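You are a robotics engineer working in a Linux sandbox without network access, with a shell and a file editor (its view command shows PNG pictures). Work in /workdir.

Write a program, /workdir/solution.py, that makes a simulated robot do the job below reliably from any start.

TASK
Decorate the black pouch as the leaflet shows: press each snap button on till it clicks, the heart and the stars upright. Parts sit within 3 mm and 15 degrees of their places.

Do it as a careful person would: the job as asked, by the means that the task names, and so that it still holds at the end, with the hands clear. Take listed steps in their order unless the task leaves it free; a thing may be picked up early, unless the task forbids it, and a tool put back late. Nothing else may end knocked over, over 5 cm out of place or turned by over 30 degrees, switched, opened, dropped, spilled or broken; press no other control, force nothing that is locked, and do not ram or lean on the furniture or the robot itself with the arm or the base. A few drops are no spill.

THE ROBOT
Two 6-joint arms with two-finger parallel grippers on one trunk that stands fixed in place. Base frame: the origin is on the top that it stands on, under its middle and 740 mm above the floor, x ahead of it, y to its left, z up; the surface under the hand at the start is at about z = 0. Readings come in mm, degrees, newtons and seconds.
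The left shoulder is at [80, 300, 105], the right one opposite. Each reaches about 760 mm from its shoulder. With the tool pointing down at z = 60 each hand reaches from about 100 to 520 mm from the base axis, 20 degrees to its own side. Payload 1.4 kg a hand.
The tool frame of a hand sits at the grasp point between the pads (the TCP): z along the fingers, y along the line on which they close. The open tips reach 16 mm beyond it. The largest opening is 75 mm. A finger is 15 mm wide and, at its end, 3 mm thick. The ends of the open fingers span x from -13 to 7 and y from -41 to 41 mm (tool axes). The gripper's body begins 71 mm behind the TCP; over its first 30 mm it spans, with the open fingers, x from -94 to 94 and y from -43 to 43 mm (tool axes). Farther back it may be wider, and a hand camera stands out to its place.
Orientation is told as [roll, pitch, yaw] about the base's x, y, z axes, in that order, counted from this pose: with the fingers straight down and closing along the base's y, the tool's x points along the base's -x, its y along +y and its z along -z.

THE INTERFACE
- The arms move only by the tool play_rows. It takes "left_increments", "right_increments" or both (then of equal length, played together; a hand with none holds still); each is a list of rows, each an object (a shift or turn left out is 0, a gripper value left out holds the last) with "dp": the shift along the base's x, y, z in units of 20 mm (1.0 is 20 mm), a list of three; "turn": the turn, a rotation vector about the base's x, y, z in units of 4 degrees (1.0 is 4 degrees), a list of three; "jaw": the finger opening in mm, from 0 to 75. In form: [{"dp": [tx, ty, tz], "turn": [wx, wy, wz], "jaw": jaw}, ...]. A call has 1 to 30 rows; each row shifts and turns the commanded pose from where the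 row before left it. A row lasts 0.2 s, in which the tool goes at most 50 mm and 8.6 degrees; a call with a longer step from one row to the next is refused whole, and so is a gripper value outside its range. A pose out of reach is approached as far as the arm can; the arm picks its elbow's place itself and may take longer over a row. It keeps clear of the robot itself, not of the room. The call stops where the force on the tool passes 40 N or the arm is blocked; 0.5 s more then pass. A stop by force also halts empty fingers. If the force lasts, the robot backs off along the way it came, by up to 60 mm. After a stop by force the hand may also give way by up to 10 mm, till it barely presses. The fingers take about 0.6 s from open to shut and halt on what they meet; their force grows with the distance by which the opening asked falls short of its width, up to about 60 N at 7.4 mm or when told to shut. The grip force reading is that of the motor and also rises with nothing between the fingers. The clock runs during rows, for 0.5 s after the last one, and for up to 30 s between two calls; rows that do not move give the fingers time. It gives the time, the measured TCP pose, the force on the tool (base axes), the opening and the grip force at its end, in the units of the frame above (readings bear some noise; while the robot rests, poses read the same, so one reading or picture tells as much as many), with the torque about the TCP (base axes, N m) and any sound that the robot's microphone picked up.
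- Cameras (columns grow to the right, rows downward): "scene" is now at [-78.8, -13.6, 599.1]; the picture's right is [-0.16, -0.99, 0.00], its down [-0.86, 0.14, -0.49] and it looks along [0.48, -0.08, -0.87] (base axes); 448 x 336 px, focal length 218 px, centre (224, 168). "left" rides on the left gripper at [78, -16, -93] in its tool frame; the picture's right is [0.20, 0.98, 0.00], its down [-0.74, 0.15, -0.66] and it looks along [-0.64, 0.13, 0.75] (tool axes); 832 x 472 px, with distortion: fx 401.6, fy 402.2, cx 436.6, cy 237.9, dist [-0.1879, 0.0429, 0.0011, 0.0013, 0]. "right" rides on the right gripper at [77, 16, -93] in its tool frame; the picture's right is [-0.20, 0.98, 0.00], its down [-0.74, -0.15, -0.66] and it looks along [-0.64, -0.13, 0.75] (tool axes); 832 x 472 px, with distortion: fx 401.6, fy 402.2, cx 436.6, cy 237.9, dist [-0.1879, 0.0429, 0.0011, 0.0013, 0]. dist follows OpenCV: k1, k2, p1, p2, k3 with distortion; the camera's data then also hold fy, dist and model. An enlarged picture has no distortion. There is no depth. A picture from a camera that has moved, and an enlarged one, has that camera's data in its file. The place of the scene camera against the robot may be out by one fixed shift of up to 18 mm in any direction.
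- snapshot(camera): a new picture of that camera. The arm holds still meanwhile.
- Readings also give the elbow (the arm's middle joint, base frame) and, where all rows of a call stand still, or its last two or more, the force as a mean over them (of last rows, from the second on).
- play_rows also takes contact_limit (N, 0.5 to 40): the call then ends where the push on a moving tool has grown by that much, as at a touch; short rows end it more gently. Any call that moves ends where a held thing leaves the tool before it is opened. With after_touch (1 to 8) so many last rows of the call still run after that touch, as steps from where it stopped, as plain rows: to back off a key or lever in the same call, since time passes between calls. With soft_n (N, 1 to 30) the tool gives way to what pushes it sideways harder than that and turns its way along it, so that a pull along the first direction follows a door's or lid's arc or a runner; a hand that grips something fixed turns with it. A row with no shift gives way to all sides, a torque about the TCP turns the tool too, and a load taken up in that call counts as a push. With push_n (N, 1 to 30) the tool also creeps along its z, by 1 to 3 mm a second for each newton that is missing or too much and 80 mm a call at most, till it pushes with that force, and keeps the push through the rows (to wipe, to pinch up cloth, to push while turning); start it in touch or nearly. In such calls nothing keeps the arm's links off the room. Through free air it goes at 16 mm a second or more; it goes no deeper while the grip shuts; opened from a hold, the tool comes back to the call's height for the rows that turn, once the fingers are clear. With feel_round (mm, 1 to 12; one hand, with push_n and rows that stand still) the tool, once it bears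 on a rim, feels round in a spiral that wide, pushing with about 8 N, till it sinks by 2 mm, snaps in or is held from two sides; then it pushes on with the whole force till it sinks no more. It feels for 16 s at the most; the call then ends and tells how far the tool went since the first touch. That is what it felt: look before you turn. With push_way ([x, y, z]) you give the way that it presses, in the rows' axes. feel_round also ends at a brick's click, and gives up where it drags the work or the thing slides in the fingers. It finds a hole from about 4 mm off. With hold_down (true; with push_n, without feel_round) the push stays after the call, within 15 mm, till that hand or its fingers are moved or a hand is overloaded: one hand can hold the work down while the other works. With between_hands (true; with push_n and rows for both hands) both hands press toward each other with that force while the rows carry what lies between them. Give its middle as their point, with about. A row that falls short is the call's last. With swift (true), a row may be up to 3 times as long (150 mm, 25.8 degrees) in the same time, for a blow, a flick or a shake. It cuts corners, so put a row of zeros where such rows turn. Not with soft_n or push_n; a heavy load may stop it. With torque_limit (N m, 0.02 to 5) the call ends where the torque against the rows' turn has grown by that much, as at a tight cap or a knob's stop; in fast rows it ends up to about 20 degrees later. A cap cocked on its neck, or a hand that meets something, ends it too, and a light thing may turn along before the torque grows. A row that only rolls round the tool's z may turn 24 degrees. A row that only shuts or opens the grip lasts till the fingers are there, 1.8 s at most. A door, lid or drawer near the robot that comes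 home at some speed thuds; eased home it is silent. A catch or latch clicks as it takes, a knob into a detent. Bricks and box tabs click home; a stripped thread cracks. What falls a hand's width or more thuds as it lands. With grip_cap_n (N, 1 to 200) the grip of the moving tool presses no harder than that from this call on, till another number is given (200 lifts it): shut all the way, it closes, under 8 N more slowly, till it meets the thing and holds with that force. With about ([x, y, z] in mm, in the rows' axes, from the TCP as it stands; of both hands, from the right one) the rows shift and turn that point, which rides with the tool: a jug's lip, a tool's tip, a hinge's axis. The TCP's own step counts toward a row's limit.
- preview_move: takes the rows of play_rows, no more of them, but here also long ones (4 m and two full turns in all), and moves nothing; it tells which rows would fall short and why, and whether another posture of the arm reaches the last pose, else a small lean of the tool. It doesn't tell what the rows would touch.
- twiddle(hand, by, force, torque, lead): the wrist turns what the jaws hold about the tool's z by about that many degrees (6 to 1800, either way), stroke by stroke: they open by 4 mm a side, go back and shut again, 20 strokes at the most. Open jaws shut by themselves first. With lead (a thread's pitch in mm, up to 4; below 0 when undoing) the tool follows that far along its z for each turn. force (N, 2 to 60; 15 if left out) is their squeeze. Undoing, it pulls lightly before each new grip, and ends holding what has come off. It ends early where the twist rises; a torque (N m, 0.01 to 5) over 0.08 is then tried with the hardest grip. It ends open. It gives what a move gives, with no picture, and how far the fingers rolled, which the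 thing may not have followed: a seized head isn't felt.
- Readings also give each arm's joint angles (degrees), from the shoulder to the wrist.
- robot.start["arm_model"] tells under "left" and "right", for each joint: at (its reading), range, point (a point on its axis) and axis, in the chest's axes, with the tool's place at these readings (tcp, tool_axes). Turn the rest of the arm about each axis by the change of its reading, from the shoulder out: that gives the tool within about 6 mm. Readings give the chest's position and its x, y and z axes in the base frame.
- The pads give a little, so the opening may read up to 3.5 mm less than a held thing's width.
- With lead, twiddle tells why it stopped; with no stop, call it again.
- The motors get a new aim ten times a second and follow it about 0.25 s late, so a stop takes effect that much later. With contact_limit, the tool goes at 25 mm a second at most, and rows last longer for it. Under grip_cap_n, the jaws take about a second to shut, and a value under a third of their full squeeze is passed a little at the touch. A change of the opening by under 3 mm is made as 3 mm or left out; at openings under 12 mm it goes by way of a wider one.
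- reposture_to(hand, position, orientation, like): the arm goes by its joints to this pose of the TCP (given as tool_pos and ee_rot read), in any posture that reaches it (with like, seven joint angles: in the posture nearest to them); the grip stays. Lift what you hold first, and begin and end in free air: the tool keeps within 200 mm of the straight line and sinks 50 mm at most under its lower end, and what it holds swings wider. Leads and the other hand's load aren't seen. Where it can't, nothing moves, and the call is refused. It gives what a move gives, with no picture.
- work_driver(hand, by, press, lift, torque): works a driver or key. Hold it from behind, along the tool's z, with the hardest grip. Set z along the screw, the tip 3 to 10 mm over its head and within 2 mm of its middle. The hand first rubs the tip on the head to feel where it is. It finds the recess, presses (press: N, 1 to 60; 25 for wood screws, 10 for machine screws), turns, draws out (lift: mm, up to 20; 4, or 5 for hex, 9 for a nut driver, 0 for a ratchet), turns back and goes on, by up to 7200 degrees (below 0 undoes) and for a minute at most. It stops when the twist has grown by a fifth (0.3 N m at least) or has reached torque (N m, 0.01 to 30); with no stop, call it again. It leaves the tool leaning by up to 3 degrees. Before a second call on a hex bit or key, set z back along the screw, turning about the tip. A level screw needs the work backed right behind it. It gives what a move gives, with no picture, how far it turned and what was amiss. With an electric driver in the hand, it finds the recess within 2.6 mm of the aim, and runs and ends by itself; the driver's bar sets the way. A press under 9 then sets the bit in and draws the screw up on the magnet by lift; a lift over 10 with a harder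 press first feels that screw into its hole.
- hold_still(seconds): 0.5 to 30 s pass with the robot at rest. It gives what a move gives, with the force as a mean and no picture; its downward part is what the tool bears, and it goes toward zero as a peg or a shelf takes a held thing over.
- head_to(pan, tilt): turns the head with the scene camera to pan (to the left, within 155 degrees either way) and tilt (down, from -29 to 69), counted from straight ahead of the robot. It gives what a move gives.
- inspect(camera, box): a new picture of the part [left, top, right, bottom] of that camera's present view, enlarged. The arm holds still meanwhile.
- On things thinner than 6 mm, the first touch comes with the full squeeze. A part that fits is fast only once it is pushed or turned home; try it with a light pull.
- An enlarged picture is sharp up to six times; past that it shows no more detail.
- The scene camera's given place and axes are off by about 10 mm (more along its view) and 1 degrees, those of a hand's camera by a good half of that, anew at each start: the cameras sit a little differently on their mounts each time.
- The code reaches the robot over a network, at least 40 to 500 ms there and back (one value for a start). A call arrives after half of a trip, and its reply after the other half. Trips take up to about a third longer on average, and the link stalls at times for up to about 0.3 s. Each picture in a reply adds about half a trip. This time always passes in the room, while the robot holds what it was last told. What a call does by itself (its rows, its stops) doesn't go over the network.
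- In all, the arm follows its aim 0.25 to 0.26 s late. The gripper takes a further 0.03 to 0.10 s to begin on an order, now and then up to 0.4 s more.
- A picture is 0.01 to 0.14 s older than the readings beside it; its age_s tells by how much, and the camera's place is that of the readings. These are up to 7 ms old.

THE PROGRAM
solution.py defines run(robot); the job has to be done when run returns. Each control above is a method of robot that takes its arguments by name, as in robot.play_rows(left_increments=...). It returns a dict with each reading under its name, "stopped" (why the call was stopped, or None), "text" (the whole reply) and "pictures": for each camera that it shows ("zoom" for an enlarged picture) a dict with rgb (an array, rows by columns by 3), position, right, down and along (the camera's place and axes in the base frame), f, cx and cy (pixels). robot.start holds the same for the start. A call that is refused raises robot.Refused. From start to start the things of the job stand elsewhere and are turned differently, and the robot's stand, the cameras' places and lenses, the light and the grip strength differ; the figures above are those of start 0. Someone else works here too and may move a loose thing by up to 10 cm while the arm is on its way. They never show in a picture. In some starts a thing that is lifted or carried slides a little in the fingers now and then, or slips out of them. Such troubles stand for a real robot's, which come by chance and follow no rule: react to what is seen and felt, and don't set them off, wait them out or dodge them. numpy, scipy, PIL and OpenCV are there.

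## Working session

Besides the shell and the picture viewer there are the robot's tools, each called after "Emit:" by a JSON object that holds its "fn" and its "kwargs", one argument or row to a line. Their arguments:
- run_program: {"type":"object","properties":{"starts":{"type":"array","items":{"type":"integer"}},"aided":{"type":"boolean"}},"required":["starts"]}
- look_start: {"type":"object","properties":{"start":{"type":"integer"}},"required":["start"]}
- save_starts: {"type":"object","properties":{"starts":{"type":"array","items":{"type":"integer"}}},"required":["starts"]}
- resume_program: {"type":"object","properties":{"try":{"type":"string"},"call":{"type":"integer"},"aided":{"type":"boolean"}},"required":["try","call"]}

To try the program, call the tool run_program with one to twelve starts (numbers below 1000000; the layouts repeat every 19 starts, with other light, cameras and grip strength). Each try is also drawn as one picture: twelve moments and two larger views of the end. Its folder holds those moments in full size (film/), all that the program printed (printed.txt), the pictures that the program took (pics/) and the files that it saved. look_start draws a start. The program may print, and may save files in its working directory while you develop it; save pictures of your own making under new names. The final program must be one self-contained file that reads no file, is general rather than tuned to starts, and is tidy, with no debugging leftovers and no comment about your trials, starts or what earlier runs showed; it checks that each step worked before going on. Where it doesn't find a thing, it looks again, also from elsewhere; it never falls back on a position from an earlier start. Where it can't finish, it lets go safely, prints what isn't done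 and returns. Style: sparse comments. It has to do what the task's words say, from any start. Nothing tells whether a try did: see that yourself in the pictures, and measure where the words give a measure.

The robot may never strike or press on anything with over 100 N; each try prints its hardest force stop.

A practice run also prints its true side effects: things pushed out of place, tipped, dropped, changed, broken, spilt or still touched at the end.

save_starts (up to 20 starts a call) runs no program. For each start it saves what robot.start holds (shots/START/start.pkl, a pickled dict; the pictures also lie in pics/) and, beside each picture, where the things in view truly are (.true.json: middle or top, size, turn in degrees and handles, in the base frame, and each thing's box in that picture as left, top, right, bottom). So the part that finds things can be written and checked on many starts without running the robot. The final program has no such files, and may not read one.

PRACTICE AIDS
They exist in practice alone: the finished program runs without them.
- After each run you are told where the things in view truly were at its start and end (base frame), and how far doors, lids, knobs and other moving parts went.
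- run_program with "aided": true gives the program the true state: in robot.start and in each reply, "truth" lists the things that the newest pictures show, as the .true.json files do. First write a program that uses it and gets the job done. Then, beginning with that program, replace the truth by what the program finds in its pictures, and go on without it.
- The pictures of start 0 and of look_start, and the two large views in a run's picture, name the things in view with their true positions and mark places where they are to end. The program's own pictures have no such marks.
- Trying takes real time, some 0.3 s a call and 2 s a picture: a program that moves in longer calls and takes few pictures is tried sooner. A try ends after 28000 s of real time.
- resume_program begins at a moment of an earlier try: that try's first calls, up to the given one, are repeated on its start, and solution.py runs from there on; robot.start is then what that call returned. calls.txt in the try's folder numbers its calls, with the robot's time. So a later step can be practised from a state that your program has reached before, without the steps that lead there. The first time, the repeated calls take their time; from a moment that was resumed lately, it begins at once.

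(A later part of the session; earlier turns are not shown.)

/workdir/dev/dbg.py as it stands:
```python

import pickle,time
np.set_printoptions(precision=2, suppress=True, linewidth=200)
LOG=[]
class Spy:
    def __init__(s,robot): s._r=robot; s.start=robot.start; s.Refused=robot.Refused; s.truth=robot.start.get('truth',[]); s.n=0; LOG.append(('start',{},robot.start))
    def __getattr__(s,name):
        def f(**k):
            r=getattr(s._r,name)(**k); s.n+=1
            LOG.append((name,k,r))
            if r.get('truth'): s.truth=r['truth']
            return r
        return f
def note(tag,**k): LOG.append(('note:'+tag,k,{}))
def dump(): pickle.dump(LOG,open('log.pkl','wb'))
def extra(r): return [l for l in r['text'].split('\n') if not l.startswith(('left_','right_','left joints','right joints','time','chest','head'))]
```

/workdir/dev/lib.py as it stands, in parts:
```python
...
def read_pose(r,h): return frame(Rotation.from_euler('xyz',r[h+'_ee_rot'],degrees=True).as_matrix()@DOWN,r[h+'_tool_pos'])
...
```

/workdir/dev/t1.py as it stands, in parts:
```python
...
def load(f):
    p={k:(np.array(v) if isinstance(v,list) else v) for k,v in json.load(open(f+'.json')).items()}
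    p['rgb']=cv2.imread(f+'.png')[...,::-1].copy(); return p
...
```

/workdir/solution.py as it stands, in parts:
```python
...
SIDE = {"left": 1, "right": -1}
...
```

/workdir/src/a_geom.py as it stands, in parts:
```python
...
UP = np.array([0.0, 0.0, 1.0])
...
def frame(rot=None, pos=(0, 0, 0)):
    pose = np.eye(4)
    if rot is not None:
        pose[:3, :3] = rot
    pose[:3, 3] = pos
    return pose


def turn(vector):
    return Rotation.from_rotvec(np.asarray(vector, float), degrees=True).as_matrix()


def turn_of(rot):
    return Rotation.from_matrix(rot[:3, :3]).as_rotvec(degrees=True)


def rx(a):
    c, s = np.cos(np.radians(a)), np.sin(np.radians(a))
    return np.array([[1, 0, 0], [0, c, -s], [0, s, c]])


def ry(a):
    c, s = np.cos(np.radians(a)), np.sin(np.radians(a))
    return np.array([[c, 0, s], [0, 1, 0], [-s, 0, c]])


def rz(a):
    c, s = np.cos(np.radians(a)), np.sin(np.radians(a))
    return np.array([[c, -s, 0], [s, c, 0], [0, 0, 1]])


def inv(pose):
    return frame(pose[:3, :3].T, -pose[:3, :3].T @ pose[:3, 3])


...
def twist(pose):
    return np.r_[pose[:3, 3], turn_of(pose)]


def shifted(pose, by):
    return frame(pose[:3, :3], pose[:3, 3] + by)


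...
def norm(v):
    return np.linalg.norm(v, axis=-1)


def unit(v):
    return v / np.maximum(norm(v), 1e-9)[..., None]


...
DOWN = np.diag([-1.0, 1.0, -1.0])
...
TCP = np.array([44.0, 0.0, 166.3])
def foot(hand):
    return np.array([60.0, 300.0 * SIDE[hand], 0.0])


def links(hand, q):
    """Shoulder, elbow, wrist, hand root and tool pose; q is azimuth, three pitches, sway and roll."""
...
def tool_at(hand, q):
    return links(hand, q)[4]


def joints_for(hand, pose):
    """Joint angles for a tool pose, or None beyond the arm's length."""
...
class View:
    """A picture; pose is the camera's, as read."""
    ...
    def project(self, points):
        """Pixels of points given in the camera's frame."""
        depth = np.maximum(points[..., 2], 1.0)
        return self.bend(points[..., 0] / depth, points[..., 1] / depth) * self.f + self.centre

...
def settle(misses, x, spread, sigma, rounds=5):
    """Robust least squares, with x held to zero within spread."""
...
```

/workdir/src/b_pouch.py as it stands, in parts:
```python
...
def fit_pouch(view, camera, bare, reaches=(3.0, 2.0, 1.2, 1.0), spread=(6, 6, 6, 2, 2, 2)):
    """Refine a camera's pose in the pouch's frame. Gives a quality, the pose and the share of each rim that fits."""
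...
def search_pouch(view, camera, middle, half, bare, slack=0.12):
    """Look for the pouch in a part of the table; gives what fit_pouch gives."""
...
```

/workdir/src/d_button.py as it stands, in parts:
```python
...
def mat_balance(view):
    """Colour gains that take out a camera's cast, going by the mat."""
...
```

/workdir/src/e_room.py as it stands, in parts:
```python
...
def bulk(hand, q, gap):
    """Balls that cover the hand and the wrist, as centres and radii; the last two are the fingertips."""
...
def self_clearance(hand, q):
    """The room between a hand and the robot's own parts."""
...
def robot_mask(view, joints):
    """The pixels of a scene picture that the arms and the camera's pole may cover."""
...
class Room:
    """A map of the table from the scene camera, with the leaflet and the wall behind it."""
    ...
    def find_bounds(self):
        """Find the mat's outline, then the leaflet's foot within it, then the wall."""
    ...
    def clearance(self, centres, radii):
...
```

```bash
cd /workdir && cat dev/e8.py dev/t10.py dev/mont.py && ls runs runs/016* shots/0 shots/0/pics && cat shots/0/pics/000_scene.true.json | head -c 2500
```

```text
def run(robot):
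    robot=Spy(robot); link=Link(robot); h='right'; arm=Arm(link,h)
    try:
        def scan(poses):
            rows=rows_along([arm.read()]+poses)
            return robot.preview_move(right_increments=rows)['text']
        arm.swing(stance_pose(h,[40,280,75,0,0,0]))
        for z in (20,70):
          for pitch,roll in ((0,0),(0,45),(0,90),(0,-90),(0,115),(-20,0),(20,0),(20,90),(35,0),(-20,90)):
            st=[[40,r,z,pitch,0,roll] for r in range(280,60,-10)]
            t=scan([stance_pose(h,s) for s in st]); note('scan',st=st,text=t)
            if z==20 and pitch==0 and roll==0: print(t)
        for roll in (0,90,-90):
          for r in (200,260):
            st=[[a,r,20,0,0,roll] for a in range(40,175,5)]
            t=scan([stance_pose(h,s) for s in st]); note('scan',st=st,text=t)
            st=[[a,r,20,0,0,roll] for a in range(40,-150,-10)]
            t=scan([stance_pose(h,s) for s in st]); note('scan',st=st,text=t)
        link.call('head_to',pan=-15,tilt=45)
        for roll in (0,90):
            arm.swing(stance_pose(h,[60,240,300,-60,0,roll]))
            w=link.picture('snapshot','scene'); c=w.project(apply(inv(w.pose)@arm.read(),(0,0,-100)))
            link.picture('inspect','scene',box=[int(c[0]-80),int(c[1]-60),int(c[0]+80),int(c[1]+60)]); note('hand',T=arm.read())
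    finally: dump()
exec(open('dev/lib.py').read())
L=pickle.load(open(sys.argv[1]+'/log.pkl','rb')); h='right'; n=0; last=L[0][2]
a,b=int(sys.argv[2]),int(sys.argv[3])
for name,k,r in L[1:]:
    if name.startswith('note'): continue
    n+=1
    if name=='play_rows':
        rows=k.get(h+'_increments',[]); d=sum(np.array(x.get('dp',[0,0,0]))*20 for x in rows); t=sum(np.array(x.get('turn',[0,0,0]))*4 for x in rows)
        A,B=read_pose(last,h),read_pose(r,h)
        if a<=n<=b: print(n,len(rows),'cmd',d.round(1),t.round(1),'got',(B-A)[:3,3].round(1),turn_of(B@inv(A)).round(1),'dq',(joints_for(h,B)-joints_for(h,A)).round(2),'F',r[h+'_wrist_force'],{x:y for x,y in k.items() if 'incr' not in x} or '')
        if 'push_n' in k and a<=n<=b: print(r['text'], r.keys())
        last=r
    elif a<=n<=b: print(n,name)
import sys,glob
from PIL import Image, ImageDraw
def mont(files,out,cols=2,w=832):
    ims=[Image.open(f).convert('RGB') for f in files]
    ims=[i.resize((w,int(i.height*w/i.width)),Image.LANCZOS) if i.width!=w else i for i in ims]
    h=max(i.height for i in ims)
    W=Image.new('RGB',(w*cols,h*((len(ims)+cols-1)//cols)))
    for k,(i,f) in enumerate(zip(ims,files)):
        ImageDraw.Draw(i).text((3,3),f.split('/')[-1][:-4],fill=(255,0,0))
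        W.paste(i,(w*(k%cols),h*(k//cols)))
    W.save(out)
if __name__=='__main__':
    mont(sys.argv[4:],sys.argv[1],int(sys.argv[2]),int(sys.argv[3]))
runs:
002_start1
003_start5
004_start5
005_start5
006_start5
007_start5
008_start10
008_start5
009_start5
010_start15
010_start9
011_start5
012_start5
013_start5
014_start5
015_start9
016_start5

runs/016_start5:
calls.txt
film
film.png
log.pkl
pics
printed.txt
solution.py

shots/0:
pics
start.pkl

shots/0/pics:
000_left.json
000_left.png
000_left.true.json
000_right.json
000_right.png
000_right.true.json
000_scene.json
000_scene.png
000_scene.true.json
{"time_s": 0.0, "things": [{"name": "leather pouch", "centre": [305.0, -140.0, 7.0], "size": [210.0, 130.0, 14.0], "yaw": -90.0, "tilt": 0, "foot_top_z": [0.0, 14.0], "box": [211, 128, 283, 171]}, {"name": "round snap button", "centre": [158.0, -61.0, 8.0], "size": [20.0, 20.0, 16.0], "yaw": -96.0, "tilt": 0, "foot_top_z": [0.0, 16.0], "box": [226, 190, 233, 198]}, {"name": "star snap button", "centre": [426.0, -17.0, 6.0], "size": [27.0, 26.0, 13.0], "yaw": -126.0, "tilt": 0, "foot_top_z": [0.0, 13.0], "box": [200, 121, 208, 128]}, {"name": "round snap button", "centre": [216.0, 59.0, 8.0], "size": [20.0, 20.0, 16.0], "yaw": 95.0, "tilt": 0, "foot_top_z": [0.0, 16.0], "box": [183, 178, 190, 185]}, {"name": "round snap button", "centre": [361.0, 221.0, 8.0], "size": [20.0, 20.0, 16.0], "yaw": -23.0, "tilt": 0, "foot_top_z": [0.0, 16.0], "box": [129, 146, 136, 152]}, {"name": "round snap button", "centre": [132.0, 99.0, 8.0], "size": [20.0, 20.0, 16.0], "yaw": -82.0, "tilt": 0, "foot_top_z": [0.0, 16.0], "box": [170, 207, 178, 215]}, {"name": "round snap button", "centre": [391.0, -320.0, 8.0], "size": [20.0, 20.0, 16.0], "yaw": -21.0, "tilt": 0, "foot_top_z": [0.0, 16.0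], "box": [288, 118, 295, 124]}, {"name": "round snap button", "centre": [301.0, -464.0, 8.0], "size": [20.0, 20.0, 16.0], "yaw": 30.0, "tilt": 0, "foot_top_z": [0.0, 16.0]}, {"name": "heart snap button", "centre": [422.0, -219.0, 7.0], "size": [27.0, 25.0, 14.0], "yaw": 46.0, "tilt": 18, "foot_top_z": [-3.0, 18.0], "box": [256, 115, 264, 123]}, {"name": "star snap button", "centre": [434.0, -395.0, 6.0], "size": [27.0, 26.0, 13.0], "yaw": 123.0, "tilt": 0, "foot_top_z": [0.0, 13.0], "box": [303, 106, 311, 112]}, {"name": "round snap button", "centre": [191.0, -157.0, 8.0], "size": [20.0, 20.0, 16.0], "yaw": 96.0, "tilt": 0, "foot_top_z": [0.0, 16.0], "box": [256, 175, 263, 182]}, {"name": "spare snap button", "centre": [318.0, -360.0, 17.0], "size": [20.0, 20.0, 16.0], "yaw": -90.0, "tilt": 0, "foot_top_z": [9.0, 25.0], "box": [307, 132, 314, 138]}, {"name": "button board", "centre": [295.0, -360.0, 6.0], "size": [140.0, 96.0, 12.0], "yaw": -90.0, "tilt": 0, "foot_top_z": [0.0, 12.0], "box": [287, 127, 331, 158]}, {"name": "spare snap button", "centre": [318.0, 124.0, 17.0], "size": [20.0, 20.0, 16.0], "yaw": -90.0, "tilt": 0, "foot_top_z": [9.0, 25.0], "box": [159, 151, 166, 158]}, {"name": "leaflet", "centre": [584.0, -135.0, 133.0], "size": [420.0, 193.0, 265.0], "yaw": -91.0, "tilt": 0,
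```

View /workdir/start0/pics/000_scene.png

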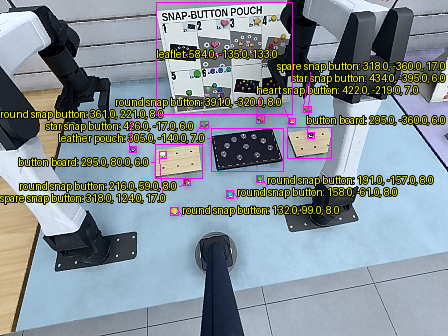

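```bash
cd /workdir && cat dev/e7.py && cat > src/f_arm.py <<'EOF'


# ---------------------------------------------------------------- an arm with its camera

TRAVEL = 64.0
BARRED = 100.0


class Setback(Exception):
    """A step didn't go as it should; it may be tried again."""


def stance_of(hand, q):
    """Azimuth and radius of the hand's root, height of the TCP, pitch, sway and roll."""
    *_, root, tool = links(hand, q)
    return np.array([q[0], norm((root - foot(hand))[:2]), tool[2, 3], q[1:4].sum() - 180, q[4], q[5]])


def stance_pose(hand, stance):
    azimuth, radius, height, pitch, sway, roll = stance
    rot = rz(azimuth) @ ry(pitch) @ rx(sway) @ rz(roll) @ DOWN
    place = foot(hand) + rz(azimuth)[:, 0] * radius + rot @ TCP
    return frame(rot, (*place[:2], height))


def between(a, b, t):
    return frame(turn(t * turn_of(b @ inv(a))) @ a[:3, :3], a[:3, 3] + t * (b[:3, 3] - a[:3, 3]))


def rows_along(poses):
    return [{"dp": ((b[:3, 3] - a[:3, 3]) / 20).tolist(), "turn": (turn_of(b @ inv(a)) / 4).tolist()}
            for a, b in zip(poses, poses[1:])]


def squeeze(room, ample):
    """A cost that grows as some room shrinks from ample to none."""
    return BARRED - room if room < 0 else 10 * max(0.0, 1 - room / ample) ** 2


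class Link:
    """The robot and its latest readings."""

    def __init__(self, robot):
        self.robot, self.state = robot, robot.start

    def call(self, control, **arguments):
        try:
            self.state = getattr(self.robot, control)(**arguments)
        except self.robot.Refused as refusal:
            raise Setback(f"a move was refused: {refusal}") from None
        return self.state

    def picture(self, camera, box=None):
        if box is None:
            return View(self.robot.snapshot(camera=camera)["pictures"][camera])
        return View(self.robot.inspect(camera=camera, box=[int(v) for v in box])["pictures"]["zoom"])


class Arm:
    """Poses are true ones unless named read; the errors of the readings are learnt from what the camera sees."""

    def __init__(self, link, room, hand):
        self.link, self.room, self.hand = link, room, hand
        self.errors = np.zeros(8)
        self.sights = []
        self.lens = View(link.robot.start["pictures"][hand])
        self.eye = self.eye_read = inv(self.read()) @ self.lens.pose
        self.balance = mat_balance(self.lens)

    def reading(self, name):
        return self.link.state[f"{self.hand}_{name}"]

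    def gap(self):
        return self.reading("finger_gap")

    def read(self):
        rot = Rotation.from_euler("xyz", self.reading("ee_rot"), degrees=True).as_matrix()
        return frame(rot @ DOWN, self.reading("tool_pos"))

    def true(self, q, errors=None):
        errors = self.errors if errors is None else errors
        return shifted(tool_at(self.hand, q + errors[:6]), (*errors[6:], 0))

    def joints(self, pose):
        """What the joints read when the tool is truly at a pose."""
        q = joints_for(self.hand, shifted(pose, (*-self.errors[6:], 0)))
        return None if q is None else q - self.errors[:6]

    def joints_now(self):
        azimuth, shoulder, _, elbow, wrist, sway, roll = self.reading("joint angles")
        q = joints_for(self.hand, self.read())
        return np.array([azimuth, shoulder, elbow, wrist, 0, roll]) if q is None else q

    def pose(self):
        return self.true(self.joints_now())

    def camera(self):
        return self.pose() @ self.eye

    def learn(self, thing, key, flat=False, place=None):
        """Note a thing's pose in the camera's frame: its origin is at the table's height, and it lies
        where it lay at other sights with that key, near the place where the scene camera saw it."""
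        self.sights = self.sights[:4] + self.sights[4:][-30:] + [(self.joints_now(), self.eye @ thing, key, flat, place)]

        def misses(errors):
            out, last = [], {}
            for q, held, key, flat, place in self.sights:
                pose = self.true(q, errors) @ held
                before, last[key] = last.get(key, pose), pose
                out += [pose[2, 3] * (1 if flat else 0.6), *(pose - before)[:2, 3]]
                if flat:
                    out += [*(pose[:2, 2] * 130), (pose[:3, 0] @ before[:3, 1]) * 130]
                if place is not None:
                    out += [*(pose[:2, 3] - place[:2]) * 0.25]
            return np.array(out)

        self.errors = settle(misses, self.errors, [1.5, 2, 2, 2, 2, 2, 12, 12], 1.2, 4)

    # ---- where it can go

    def strain(self, pose, gap=40.0):
        """How ill a pose suits the arm; BARRED or more if it can't or mustn't go there."""
        q = None if pose is None else self.joints(pose)
        if q is None:
            return 3 * BARRED
        low, high = JOINT_RANGE[self.hand].T
        centres, radii = bulk(self.hand, q + self.errors[:6], gap)
        centres[:, :2] += self.errors[6:]
        return (squeeze(np.minimum(q - low, high - q).min() - 2, 6) + squeeze(q[2] - 30, 35) + squeeze(q[1] + 42, 8)
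                + squeeze(self_clearance(self.hand, q), 20) + squeeze(self.room.clearance(centres, radii) - 4, 30)
                + squeeze((centres[:, 2] - radii)[:-4].min() - 14, 30))

    def stance(self, pose):
        q = self.joints(pose)
        if q is None:
            raise Setback("a pose is out of reach")
        return stance_of(self.hand, q + self.errors[:6])

    def standing(self, stance):
        return shifted(stance_pose(self.hand, stance), (*self.errors[6:], 0))

    def raised(self, pose, height=TRAVEL):
        """A pose at least that high over the given one, drawn in or leant where the arm needs it."""
        if pose[2, 3] >= height:
            return pose
        out = unit((pose[:3, 3] - foot(self.hand)) * [1, 1, 0])
        choices = [(inward / 15 + abs(lean) / 4, frame(turn(lean * np.cross(out, UP)) @ pose[:3, :3], (*(pose[:2, 3] - inward * out[:2]), height)))
                   for inward in (0, 15, 30, -15) for lean in (0, 6, 12, -6)]
        if self.strain(choices[0][1]) < 3:
            return choices[0][1]
        return min(choices, key=lambda choice: abs(choice[0]) + self.strain(choice[1]))[1]

    def route(self, goal):
        """The stances by which the hand gets to a goal, and the worst strain on the way."""
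        a, b = self.stance(self.pose()), self.stance(goal)
        ends = max(self.strain(self.pose(), self.gap()), self.strain(goal, self.gap()))
        height = max(a[2], b[2], TRAVEL)
        routes = [[a, b]]
        for radius in (260, 220, 300, 190):
            for ease in (1, 0):
                drawn = [np.array([s[0], radius, height, 0, 0, s[5] * ease]) for s in (a, b)]
                routes += [[a, (drawn[0] + drawn[1]) / 2, b], [a, *drawn, b]]
        best = np.inf, None
        for stances in routes:
            worst = max(self.strain(self.standing(s), self.gap()) for p, q in zip(stances, stances[1:])
                        for s in np.linspace(p, q, 4 + int(np.abs(q - p).max() / 12)))
            if worst < best[0] - 1:
                best = worst, stances
            if worst < ends + 3:
                break
        return best[1], best[0] if best[0] > ends + 3 else 0.0

    # ---- moving

    def play(self, rows, **options):
        for k in range(0, len(rows), 30):
            reply = self.link.call("play_rows", **{f"{self.hand}_increments": rows[k:k + 30]}, **options)
            if reply["stopped"] or "out of reach" in reply["text"]:
                raise Setback(f"the {self.hand} arm stopped: {reply['stopped'] or 'out of reach'}")
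        return reply["text"]

    def aims(self, path, step):
        """Read poses along path(t), t from 0 to 1, about step mm apart, easing in and out."""
        marks = [path(t) for t in np.linspace(0, 1, 13)]
        size = max(max(norm(b[:3, 3] - a[:3, 3]) / step, norm(turn_of(b @ inv(a))) / 7) for a, b in zip(marks, marks[1:]))
        count = max(1, int(np.ceil(12 * size)))
        weights = np.r_[0.4, np.ones(count), 0.4] if count > 2 else np.ones(count)
        joints = [self.joints(path(t)) for t in np.cumsum(weights) / weights.sum()]
        if any(q is None for q in joints):
            raise Setback("a pose is out of reach")
        return [tool_at(self.hand, q) for q in joints]

    def glide(self, goal, step=12.0):
        start = self.pose()
        self.play(rows_along([self.read()] + self.aims(lambda t: between(start, goal, t), step)) + [{}])

    def rise(self):
        if self.pose()[2, 3] < TRAVEL - 6:
            self.glide(self.raised(self.pose()))

    def travel(self, goal, jaw=None):
        """Go over everything on the table to a goal, or to the travelling height above it."""
        self.rise()
        stances, worst = self.route(self.raised(goal))
        if worst >= BARRED:
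            raise Setback(f"there is no clear way for the {self.hand} arm")
        poses = [self.read()]
        for a, b in zip(stances, stances[1:]):
            poses += self.aims(lambda t: self.standing(a + t * (b - a)), 32.0)
        rows = rows_along(poses) + [{}]
        if jaw is not None:
            rows[0]["jaw"] = float(jaw)
        self.play(rows)

    def creep(self, goal, near=0.45, tries=10):
        """Come to a pose, each joint from the same side every time, so that its slack is the same."""
        q = self.joints(goal)
        higher = self.joints(shifted(goal, 8 * UP))
        if q is None or higher is None:
            raise Setback("a pose is out of reach")
        back = np.sign(higher - q) * np.clip(np.abs(higher - q), 0.9, 3.0)
        back[[0, 4, 5]] = 0.7, -1.2, -1.5 * np.sign(q[5])
        for k in range(tries):
            miss = (goal - self.pose())[:3, 3]
            if k and norm(miss[:2]) < near * (1 + k / 8) and abs(miss[2]) < 2.5 * near:
                return
            now = self.joints_now()
            aim = now + (q - now) * (0.7 if k > 1 else 1)
            poses = [tool_at(self.hand, aim + t * back) for t in (1, 1, 0.5, 0.15, 0)]
            lead = self.aims(lambda t: between(self.pose(), self.true(aim + back), t), 12.0)[:-1]
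            self.play(rows_along([self.read()] + lead + poses) + [{}])

    def trim(self, sideways, near=0.12):
        """Shift the fingers along their closing line by the roll alone, which has little slack."""
        goal = self.joints_now()[5] + np.degrees(-sideways / TCP[0])
        for _ in range(5):
            q = self.joints_now()
            if abs(goal - q[5]) < np.degrees(near / TCP[0]):
                return
            self.play(rows_along([tool_at(self.hand, q), tool_at(self.hand, np.r_[q[:5], goal])]))

    def jaw(self, opening):
        self.play([{"jaw": float(opening)}, {}])

    # ---- seeing

    def look(self):
        return self.link.picture(self.hand)

    def zoom(self, point, half):
        """An enlarged picture round a point in the camera's frame, half mm high to each side, and the camera."""
        lens = self.lens
        size = np.array([lens.size[0] / lens.size[1], 1]) * max(half * lens.f[0] / point[2], lens.size[1] / 12)
        size *= min(1, (lens.size[1] - 2) / 2 / size[1])
        middle = np.clip(lens.project(point), size, lens.size - size)
        return self.link.picture(self.hand, np.r_[middle - size, middle + size])
EOF
python3 - <<'EOF'
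exec(open('dev/lib.py').read())
L=pickle.load(open('runs/012_start5/log.pkl','rb'))
n=0
for name,k,r in L:
    if name=='inspect':
        p=r['pictures']['zoom']; v=View(p); print(k,v.f,v.centre,v.size, twist(inv(read_pose(last,'right'))@v.pose)); n+=1
        if n>2: break
    elif name=='snapshot': print('snap',twist(inv(read_pose(last,'right'))@View(r['pictures']['right']).pose))
    elif 'right_tool_pos' in r: last=r; print(r['right_joint angles'], joints_for('right',read_pose(r,'right')))
print(last.keys())
EOF
```

```text
def run(robot):
    robot=Spy(robot); link=Link(robot); h='right'; rng=np.random.default_rng(0); at=np.zeros(3)
    def read(): return frame(Rotation.from_euler('xyz',link.state[h+'_ee_rot'],degrees=True).as_matrix()@DOWN,link.state[h+'_tool_pos'])
    link.call('play_rows',right_increments=[{'dp':[0,0,.1]},{}])
    T=read(); q=joints_for(h,T); dq=joints_for(h,shifted(T,UP*8))-q; dq=np.sign(dq)*np.maximum(np.abs(dq),.9); dq[[0,4,5]]=.9,-1.2,1.5
    B=tool_at(h,q+dq); print(dq,(B-T)[:3,3])
    for k in range(14):
        to=rng.uniform(-1,1,3)*[2,2,1]; d=to-at; at=to
        n=2 if k<7 else 5
        rows=rows_along([shifted(T,-d),B,B]+[between(B,T,t) for t in np.arange(1,n+1)/n])+[{}]
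        link.call('play_rows',right_increments=rows); robot.snapshot(camera=h)
    dump()
[0.4, 26.6, 0.0, 73.1, 82.8, 89.8, 0.4] [ 0.37 26.64 73.08 82.87  0.22 -0.47]
[0.0, -0.7, 0.0, 117.9, 63.0, 89.8, 0.0] [  0.01  -0.79 117.95  62.93   0.2   -0.11]
snap [ 76.29  15.19 -93.81 -29.42 -36.2   96.78]
{'camera': 'right', 'box': [261, 111, 615, 312]} [888.8 888.8] [412.8 299.9] [832 474] [ 76.29  15.19 -93.81 -29.42 -36.2   96.78]
[41.7, 28.8, 0.0, 80.8, 70.4, 89.9, 34.9] [ 41.68  28.73  80.87  70.35   0.08 -34.88]
snap [ 76.38  15.01 -93.77 -29.46 -36.24  96.8 ]
[51.7, 28.1, 0.0, 80.9, 73.8, 89.7, -34.7] [51.7  28.14 80.93 73.82  0.31 34.68]
snap [ 78.14  14.57 -93.84 -29.52 -36.29  96.79]
[47.4, 29.3, 0.0, 77.1, 75.4, 89.9, -0.9] [47.37 29.36 77.02 75.52  0.07  0.93]
snap [ 77.26  14.49 -93.66 -29.55 -36.23  96.8 ]
[44.5, -1.2, 0.0, 122.2, 61.8, 89.9, -1.0] [ 44.47  -1.2  122.19  61.82   0.15   1.03]
snap [ 77.59  14.61 -93.57 -29.45 -36.25  96.9 ]
{'camera': 'right', 'box': [310, 108, 527, 231]} [1479.9 1479.9] [487.3 498.2] [832 474] [ 77.52  14.26 -93.48 -29.42 -36.29  97.  ]
[44.0, -0.2, 0.0, 124.1, 58.3, 89.7, -0.9] [ 43.98  -0.2  124.06  58.34   0.36   0.92]
snap [ 77.58  14.32 -93.89 -29.44 -36.21  96.83]
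{'camera': 'right', 'box': [309, 129, 518, 247]} [1550.1 1550.1] [510.4 436.1] [832 474] [ 77.58  14.32 -93.89 -29.43 -36.19  96.84]
dict_keys(['stopped', 'text', 'time', 'left_tool_pos', 'left_ee_rot', 'left_wrist_force', 'left_wrist_torque', 'left_finger_gap', 'left_gripper_force', 'left_joint angles', 'left_elbow', 'right_tool_pos', 'right_ee_rot', 'right_wrist_force', 'right_wrist_torque', 'right_finger_gap', 'right_gripper_force', 'right_joint angles', 'right_elbow', "right joints allow a turn about the tool's z of", 'chest position', 'chest axes', 'head pan, tilt', 'truth', 'pictures'])
```

```bash
cd /workdir && python3 - <<'EOF'
exec(open('dev/lib.py').read())
for run in ('runs/012_start5',):
  L=pickle.load(open(run+'/log.pkl','rb'))
  s=L[0][2]; E=inv(read_pose(s,'right'))@View(s['pictures']['right']).pose; print(twist(E))
  n=0
  for name,k,r in L[1:]:
    if name in('inspect','snapshot'):
        p=list(r['pictures'].values())[0]; T=View(p).pose@inv(E); A=read_pose(last,'right')
        print(name[:4],(T-A)[:3,3],joints_for('right',T)-joints_for('right',A), lastk); n+=1
        if n>22: break
    elif 'right_tool_pos' in r: last=r; lastk=len(k.get('right_increments',[]))
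EOF
```

```text
[ 76.56  15.2  -93.77 -29.51 -36.27  96.76]
snap [ 0.12 -0.01 -0.08] [-0.    0.12 -0.08  0.06  0.   -0.  ] 7
insp [ 0.12 -0.01 -0.08] [-0.    0.12 -0.08  0.06  0.   -0.  ] 7
snap [ 0.11 -0.21 -0.07] [-0.05  0.02 -0.01  0.03  0.04  0.02] 12
snap [ 0.57 -1.59  0.13] [-0.22 -0.22  0.3  -0.09  0.01  0.19] 14
snap [ 0.02 -0.95 -0.09] [-0.12 -0.17  0.28 -0.11  0.06  0.1 ] 9
snap [-0.31 -1.33 -0.22] [-0.21 -0.18  0.24 -0.01  0.02  0.08] 8
insp [ 0.07 -1.65 -0.33] [-0.34 -0.16  0.25 -0.03  0.01  0.1 ] 8
snap [-0.19 -1.47  0.04] [-0.24 -0.17  0.18  0.08  0.02  0.18] 2
insp [-0.21 -1.49  0.02] [-0.24 -0.16  0.18  0.08  0.02  0.19] 2
snap [-0.12 -0.89 -0.11] [-0.17 -0.12  0.15 -0.01  0.05  0.14] 2
insp [-0.12 -0.89 -0.11] [-0.17 -0.12  0.15 -0.01  0.05  0.14] 2
snap [ 0.23 -0.85  0.02] [-0.24 -0.05  0.06  0.04  0.08  0.21] 2
insp [ 0.23 -0.85  0.02] [-0.24 -0.05  0.06  0.04  0.08  0.21] 2
snap [-0.03 -0.9   0.05] [-0.16 -0.04  0.05  0.1   0.01  0.1 ] 3
insp [-0.14 -0.9   0.14] [-0.15 -0.06  0.05  0.12  0.01  0.08] 3
snap [-0.1  -0.79 -0.03] [-0.11 -0.12  0.18 -0.06  0.03  0.06] 7
snap [ 0.04 -0.95 -0.05] [-0.11 -0.05  0.11  0.02 -0.03  0.11] 2
snap [-0.27 -1.15  0.28] [-0.12 -0.16  0.2   0.02 -0.    0.05] 2
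insp [-0.27 -1.15  0.28] [-0.12 -0.16  0.2   0.02 -0.    0.05] 2
snap [ 0.07 -0.91 -0.08] [-0.15 -0.05  0.11 -0.01  0.05  0.12] 10
insp [ 0.07 -1.01 -0.08] [-0.16 -0.07  0.13 -0.02  0.05  0.13] 10
snap [ 0.08 -0.89 -0.16] [-0.14 -0.04  0.11 -0.02  0.03  0.06] 3
insp [ 0.08 -0.89 -0.16] [-0.14 -0.04  0.11 -0.02  0.03  0.06] 3
```

```bash
cd /workdir && cat dev/t12.py; python3 - <<'EOF'
exec(open('dev/lib.py').read())
L=pickle.load(open('runs/012_start5/log.pkl','rb'))
s=L[0][2]; E=inv(read_pose(s,'right'))@View(s['pictures']['right']).pose
for run in ('runs/013_start5','runs/014_start5'):
  L=pickle.load(open(run+'/log.pkl','rb')); cam=None; rows=[]
  for name,k,r in L[1:]:
    if name=='snapshot':
        v=View(list(r['pictures'].values())[0]); T=v.pose@inv(E); A=read_pose(last,'right')
        if cam is None:
            q,cam,_=search_pouch(v,v.pose,(305,-140),(200,200),list(range(10))); P=v.pose@inv(cam); T0=T; A0=A; S0=P@cam@inv(E)
        q,cam,_=fit_pouch(v,cam,list(range(10))); S=P@cam@inv(E)
        rows.append(np.r_[(S-S0)[:3,3],(S-T)[:3,3],(S-A)[:3,3],(T-A)[:3,3]])
    elif 'right_tool_pos' in r: last=r
  print(np.array(rows)); print(np.array(rows).std(0))
EOF
```

```text
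exec(open('dev/lib.py').read())
import re
for k,_ in notes('runs/015_start9','scan'):
    m=re.search(r'\(row (\d+): ([^;]*);',k['text'])
    if not m: print(k['st'][0],'..',k['st'][-1],'ok',k['text'][:60]); continue
    s=k['st'][int(m[1])-1]; T=stance_pose('right',s); print(s,m[2],'q',joints_for('right',T).round(0),'tcp',(T[:3,3]-foot('right')).round(0))
ims=[]
for k,p in notes('runs/015_start9','hand'):
    v=View(p[-1]); im=cv2.resize(v.rgb[...,::-1].astype(np.uint8),None,fx=2,fy=2,interpolation=cv2.INTER_CUBIC); M=inv(v.pose)@k['T']
    for x in range(-120,121,20):
      for z in range(-240,21,20):
        p=(x,0,z) if not ims else (-44,x,z)
        a=v.project(apply(M,p))*2; cv2.circle(im,(int(a[0]),int(a[1])),2,(0,0,255) if x==0 or z==0 else (0,255,0),-1)
    ims.append(im)
sheet(ims,2)
[[-0.   -0.   -0.   -0.   -0.   -0.    0.01 -1.01  0.05  0.01 -1.01  0.05]]
[0. 0. 0. 0. 0. 0. 0. 0. 0. 0. 0. 0.]
[[ -0.     0.    -0.    -0.     0.    -0.    -0.44  -0.95  -0.01  -0.44  -0.95  -0.01]
 [  0.28  -1.16  -0.24  -0.49   0.09   0.07  -0.95  -0.61   0.35  -0.47  -0.7    0.28]
 [ -2.18   0.76   2.13   0.69  -0.95   0.14   0.58  -1.59  -0.29  -0.11  -0.63  -0.43]
 [  0.9    2.89   3.96  -0.15   0.51  -0.35  -0.14  -0.46  -0.25   0.02  -0.97   0.09]
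 [  1.95   2.6    1.36  -0.34   0.22  -0.17  -0.59  -0.25  -0.05  -0.25  -0.47   0.12]
 [  1.97   2.6    1.38  -0.32   0.21  -0.16  -0.57  -0.26  -0.04  -0.25  -0.47   0.12]
 [  3.84  -0.75   0.42   0.17   1.89  -1.21   0.1    1.2   -0.99  -0.07  -0.69   0.22]
 [  0.37   0.6    1.64   0.55  -0.94   0.16   0.43  -1.75   0.03  -0.12  -0.81  -0.14]
 [ -1.19  -0.95   2.07   0.16  -0.11   2.42  -0.03  -0.9    2.36  -0.19  -0.79  -0.06]
 [ -1.59  -0.99   0.03   0.41  -0.9   -0.23   0.27  -1.64  -0.09  -0.14  -0.73   0.15]
 [ -1.57  -0.94   0.07   0.43  -0.88  -0.2    0.19  -1.59   0.05  -0.24  -0.72   0.25]
 [ -0.42  -0.37   1.93  -0.63   0.29  -0.18  -0.56  -0.32   0.01   0.07  -0.61   0.2 ]
 [ -2.36   2.04  -0.17  -6.34  -0.04  -5.22  -6.4   -0.81  -4.89  -0.06  -0.77   0.33]
 [ -4.53   1.38   4.57  -6.22   1.25   2.96  -6.37   0.63   2.96  -0.16  -0.62   0.  ]
 [ -4.61   1.37   4.68  -6.07   1.01   2.97  -6.15   0.22   2.97  -0.07  -0.79  -0.  ]
 [ -4.58   1.36   4.65  -6.14   1.11   2.95  -6.22   0.41   2.94  -0.08  -0.7   -0.01]
 [ -4.76   1.34   3.89  -5.68  -0.31   0.53  -5.9   -1.41   0.68  -0.21  -1.1    0.15]
 [ -6.56   2.83   9.64  -6.06   2.58   8.72  -6.4    1.77   8.73  -0.34  -0.81   0.01]
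 [ -5.55   3.72  11.56  -6.04   4.88  10.8   -6.19   4.17  10.85  -0.15  -0.71   0.05]
 [ -3.19   0.97  10.08  -6.05   3.47   8.78  -5.92   3.12   9.06   0.12  -0.35   0.28]
 [ -3.08   1.59  11.41  -5.95   4.09  10.1   -5.92   3.74  10.3    0.04  -0.35   0.19]
 [ -4.37  -3.    15.64  -3.47  -4.42  13.48  -3.81  -5.05  13.63  -0.34  -0.63   0.15]
 [ -3.65  -3.07  15.73  -3.19  -4.78  13.87  -3.39  -5.42  13.92  -0.21  -0.64   0.05]
 [ -3.09  -5.22  15.15  -2.25  -3.57  14.22  -2.43  -4.37  14.24  -0.18  -0.8    0.01]
 [ -1.2   -7.77  12.74  -2.47  -4.61  11.85  -2.34  -5.32  11.82   0.13  -0.71  -0.03]
 [ -1.57  -8.01  14.23  -2.85  -4.86  13.34  -2.71  -5.56  13.31   0.14  -0.71  -0.02]
 [ -1.97  -8.76  14.63  -2.26  -5.55  13.84  -2.31  -6.41  13.91  -0.05  -0.87   0.08]
 [ -1.81  -8.36  15.33  -2.32  -5.37  13.92  -2.25  -6.21  13.91   0.06  -0.83  -0.01]
 [ -3.31  -9.88  20.25  -2.17 -11.08  18.01  -2.55 -11.93  18.14  -0.38  -0.85   0.13]
 [ -4.34  -9.19  26.28  -2.85  -9.82  23.89  -3.18 -10.74  23.97  -0.33  -0.92   0.08]
 [ -4.31  -9.02  26.67  -2.82  -9.64  24.28  -3.15 -10.57  24.36  -0.33  -0.92   0.08]]
[2.4  4.25 7.78 2.51 3.91 7.75 2.49 3.98 7.74 0.16 0.17 0.14]
```

```bash
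cd /workdir && python3 - <<'EOF'
import re
s=open('src/f_arm.py').read()
s=s.replace('''        azimuth, shoulder, _, elbow, wrist, sway, roll = self.reading("joint angles")
        q = joints_for(self.hand, self.read())
        return np.array([azimuth, shoulder, elbow, wrist, 0, roll]) if q is None else q
''','''        azimuth, shoulder, _, elbow, wrist, sway, roll = self.reading("joint angles")
        q = joints_for(self.hand, self.read())
        return np.array([azimuth, shoulder, elbow, wrist, 90 - sway, -roll]) if q is None else q
''')
open('src/f_arm.py','w').write(s)
EOF
cat > dev/e9.py <<'EOF'
def run(robot):
    robot=Spy(robot); link=Link(robot); room=Room(); arms={h:Arm(link,room,h) for h in SIDE}
    bal=mat_balance(View(robot.start['pictures']['scene']))
    def scene(pan,tilt,zoom):
        link.call('head_to',pan=pan,tilt=tilt)
        v=link.picture('scene',None if zoom==1 else [224-224/zoom,168-168/zoom,224+224/zoom,168+168/zoom])
        J={h:a.joints_now() for h,a in arms.items()}; note('scene',J=J,zoom=zoom)
        room.add(v,bal,robot_mask(v,J))
    try:
        for h,a in arms.items(): a.travel(a.standing([a.joints_now()[0],200,130,0,0,0]))
        scene(25,52,1); scene(-25,52,1)
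        print(room.find_bounds())
        for h,a in arms.items():
            c=[(abs(az-90)/20+a.strain(p),az,p) for az in (90,110,70,50,130,30) for p in [a.standing([az*SIDE[h],230,110,0,0,0])]]
            _,az,p=min(c,key=lambda c:c[0]); print(h,az,end=' '); a.travel(p)
        for pan,tilt in ((55,46),(0,62),(-55,46)): scene(pan,tilt,2)
    finally: dump()
EOF
cat src/[a-w]_*.py dev/dbg.py dev/e9.py > solution.py
```

```text
(no output)
```

Emit:
{"fn": "run_program", "kwargs": {
  "starts": [0,7,11,17],
  "aided": true
}}

```text
start 0: the program ran to its end; ended at 23 s after 14 calls; force stops 0; side effects: none; picture: runs/017_start0/film.png
truly, at the start (base frame, mm): leather pouch middle [305.0, -140.0, 7.0], turned -90.0 degrees; round snap button middle [158.0, -61.0, 8.0], turned -96.0 degrees; star snap button middle [426.0, -17.0, 6.0], turned -126.0 degrees; round snap button middle [216.0, 59.0, 8.0], turned 95.0 degrees; round snap button middle [361.0, 221.0, 8.0], turned -23.0 degrees; round snap button middle [132.0, 99.0, 8.0], turned -82.0 degrees; round snap button middle [391.0, -320.0, 8.0], turned -21.0 degrees; round snap button middle [301.0, -464.0, 8.0], turned 30.0 degrees; heart snap button middle [422.0, -219.0, 7.0], turned 46.0 degrees; star snap button middle [434.0, -395.0, 6.0], turned 123.0 degrees; round snap button middle [191.0, -157.0, 8.0], turned 96.0 degrees; spare snap button middle [318.0, -360.0, 17.0], turned -90.0 degrees; button board middle [295.0, -360.0, 6.0], turned -90.0 degrees; spare snap button middle [318.0, 124.0, 17.0], turned -90.0 degrees; leaflet middle [584.0, -135.0, 133.0], turned -91.0 degrees; button board middle [295.0, 80.0, 6.0], turned -90.0 degrees
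truly, at the end (base frame, mm): leather pouch middle [305.0, -140.0, 7.0], turned -90.0 degrees; round snap button middle [158.0, -61.0, 8.0], turned -96.0 degrees; star snap button middle [426.0, -17.0, 6.0], turned -126.0 degrees; round snap button middle [216.0, 59.0, 8.0], turned 95.0 degrees; round snap button middle [361.0, 221.0, 8.0], turned -23.0 degrees; round snap button middle [391.0, -320.0, 8.0], turned -21.0 degrees; round snap button middle [301.0, -464.0, 8.0], turned 30.0 degrees; heart snap button middle [422.0, -219.0, 7.0], turned 46.0 degrees; star snap button middle [434.0, -395.0, 6.0], turned 123.0 degrees; round snap button middle [191.0, -157.0, 8.0], turned 96.0 degrees; button board middle [295.0, -360.0, 6.0], turned -90.0 degrees; spare snap button middle [318.0, -360.0, 17.0], turned -90.0 degrees; scrap tray middle [215.0, -865.0, 11.0], turned -90.0 degrees; spare snap button middle [318.0, 124.0, 17.0], turned -90.0 degrees
True
left 90 right 90

start 7: the program ran to its end; ended at 27 s after 14 calls; force stops 0; side effects: none; picture: runs/017_start7/film.png
truly, at the start (base frame, mm): leather pouch middle [305.0, 160.0, 7.0], turned -90.0 degrees; round snap button middle [376.0, 304.0, 8.0], turned 40.0 degrees; star snap button middle [272.0, 295.0, 12.0], turned 5.0 degrees; round snap button middle [184.0, 479.0, 8.0], turned -67.0 degrees; round snap button middle [407.0, 109.0, 8.0], turned 107.0 degrees; round snap button middle [444.0, 242.0, 8.0], turned -115.0 degrees; round snap button middle [407.0, -103.0, 8.0], turned 111.0 degrees; heart snap button middle [473.0, -142.0, 7.0], turned 113.0 degrees; star snap button middle [182.0, 109.0, 6.0], turned -131.0 degrees; round snap button middle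 [375.0, -190.0, 8.0], turned 114.0 degrees; button board middle [287.0, 381.0, 6.0], turned -86.0 degrees; leaflet middle [587.0, 115.0, 133.0], turned -90.0 degrees; spare snap button middle [318.0, -60.0, 17.0], turned -90.0 degrees; button board middle [295.0, -60.0, 6.0], turned -90.0 degrees; suede tassel middle [649.0, -170.0, 305.0], turned -96.0 degrees
truly, at the end (base frame, mm): leather pouch middle [305.0, 160.0, 7.0], turned -90.0 degrees; round snap button middle [376.0, 304.0, 8.0], turned 40.0 degrees; round snap button middle [407.0, 109.0, 8.0], turned 107.0 degrees; round snap button middle [444.0, 242.0, 8.0], turned -115.0 degrees; round snap button middle [407.0, -103.0, 8.0], turned 111.0 degrees; heart snap button middle [473.0, -142.0, 7.0], turned 113.0 degrees; round snap button middle [375.0, -190.0, 8.0], turned 114.0 degrees; scrap tray middle [215.0, -565.0, 11.0], turned -90.0 degrees; button board middle [287.0, 381.0, 6.0], turned -86.0 degrees; bead bar middle [235.0, -765.0, 70.0], turned -90.0 degrees
True
left 90 right 90

start 11: the program ran to its end; ended at 28 s after 14 calls; force stops 0; side effects: none; picture: runs/017_start11/film.png
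truly, at the start (base frame, mm): leather pouch middle [365.0, 142.0, 7.0], turned -85.0 degrees; star snap button middle [371.0, 483.0, 6.0], turned 34.0 degrees; round snap button middle [265.0, 520.0, 8.0], turned 111.0 degrees; round snap button middle [235.0, 256.0, 8.0], turned 106.0 degrees; round snap button middle [215.0, 116.0, 8.0], turned -129.0 degrees; round snap button middle [177.0, -21.0, 8.0], turned 105.0 degrees; heart snap button middle [138.0, 98.0, 7.0], turned -162.0 degrees; star snap button middle [392.0, -11.0, 6.0], turned 105.0 degrees; round snap button middle [62.0, -79.0, 8.0], turned 87.0 degrees; spare snap button middle [318.0, 424.0, 17.0], turned -90.0 degrees; spare snap button middle [318.0, -60.0, 17.0], turned -90.0 degrees; button board middle [295.0, -60.0, 6.0], turned -90.0 degrees; button board middle [295.0, 380.0, 6.0], turned -90.0 degrees; suede tassel middle [649.0, -170.0, 305.0], turned -96.0 degrees; leaflet middle [573.0, 103.0, 133.0], turned -93.0 degrees
truly, at the end (base frame, mm): leather pouch middle [365.0, 142.0, 7.0], turned -85.0 degrees; round snap button middle [265.0, 520.0, 8.0], turned 111.0 degrees; round snap button middle [177.0, -21.0, 8.0], turned 105.0 degrees; star snap button middle [392.0, -11.0, 6.0], turned 105.0 degrees; round snap button middle [62.0, -79.0, 8.0], turned 87.0 degrees; scrap tray middle [215.0, -565.0, 11.0], turned -90.0 degrees; button board middle [295.0, 380.0, 6.0], turned -90.0 degrees; spare snap button middle [318.0, 424.0, 17.0], turned -90.0 degrees; bead bar middle [235.0, -765.0, 70.0], turned -90.0 degrees
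True
left 90 right 90

start 17: the program crashed; ended at 11 s after 7 calls; force stops 0; side effects: none; picture: runs/017_start17/film.png
truly, at the start (base frame, mm): leather pouch middle [315.0, -95.0, 7.0], turned -45.0 degrees; round snap button middle [86.0, -82.0, 8.0], turned 136.0 degrees; round snap button middle [101.0, 162.0, 8.0], turned -99.0 degrees; round snap button middle [410.0, -38.0, 8.0], turned -108.0 degrees; round snap button middle [448.0, -89.0, 8.0], turned 19.0 degrees; heart snap button middle [419.0, -343.0, 7.0], turned -4.0 degrees; star snap button middle [467.0, -146.0, 6.0], turned -156.0 degrees; button board middle [463.0, -258.0, 6.0], turned -45.0 degrees; spare snap button middle [479.0, -242.0, 17.0], turned -45.0 degrees; spare snap button middle [137.0, 100.0, 17.0], turned -45.0 degrees; button board middle [152.0, 53.0, 6.0], turned -45.0 degrees; leaflet middle [532.0, 57.0, 133.0], turned -38.0 degrees
truly, at the end (base frame, mm): leather pouch middle [315.0, -95.0, 7.0], turned -45.0 degrees; round snap button middle [86.0, -82.0, 8.0], turned 136.0 degrees; star snap button middle [247.0, 193.0, 6.0], turned -81.0 degrees; round snap button middle [253.0, 52.0, 8.0], turned 67.0 degrees; round snap button middle [101.0, 162.0, 8.0], turned -99.0 degrees; round snap button middle [410.0, -38.0, 8.0], turned -108.0 degrees; round snap button middle [297.0, -289.0, 8.0], turned 73.0 degrees; round snap button middle [448.0, -89.0, 8.0], turned 19.0 degrees; heart snap button middle [419.0, -343.0, 7.0], turned -4.0 degrees; round snap button middle [559.0, -224.0, 8.0], turned -28.0 degrees; button board middle [463.0, -258.0, 6.0], turned -45.0 degrees; spare snap button middle [479.0, -242.0, 17.0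], turned -45.0 degrees; spare snap button middle [137.0, 100.0, 17.0], turned -45.0 degrees; button board middle [152.0, 53.0, 6.0], turned -45.0 degrees
True
left 90 Traceback (most recent call last):
  File "<frozen runpy>", line 203, in _run_module_as_main
  File "<frozen runpy>", line 88, in _run_code
  File "solution.py", line 1107, in run
    _,az,p=min(c,key=lambda c:c[0]); print(h,az,end=' '); a.travel(p)
                                                          ~~~~~~~~^^^
  File "solution.py", line 1033, in travel
    self.play(rows)
    ~~~~~~~~~^^^^^^
  File "solution.py", line 999, in play
    raise Setback(f"the {self.hand} arm stopped: {reply['stopped'] or 'out of reach'}")
<run_path>.Setback: the left arm stopped: stopped in row 8 (left hand): the arm was blocked; the commanded pose is now the measured one
```

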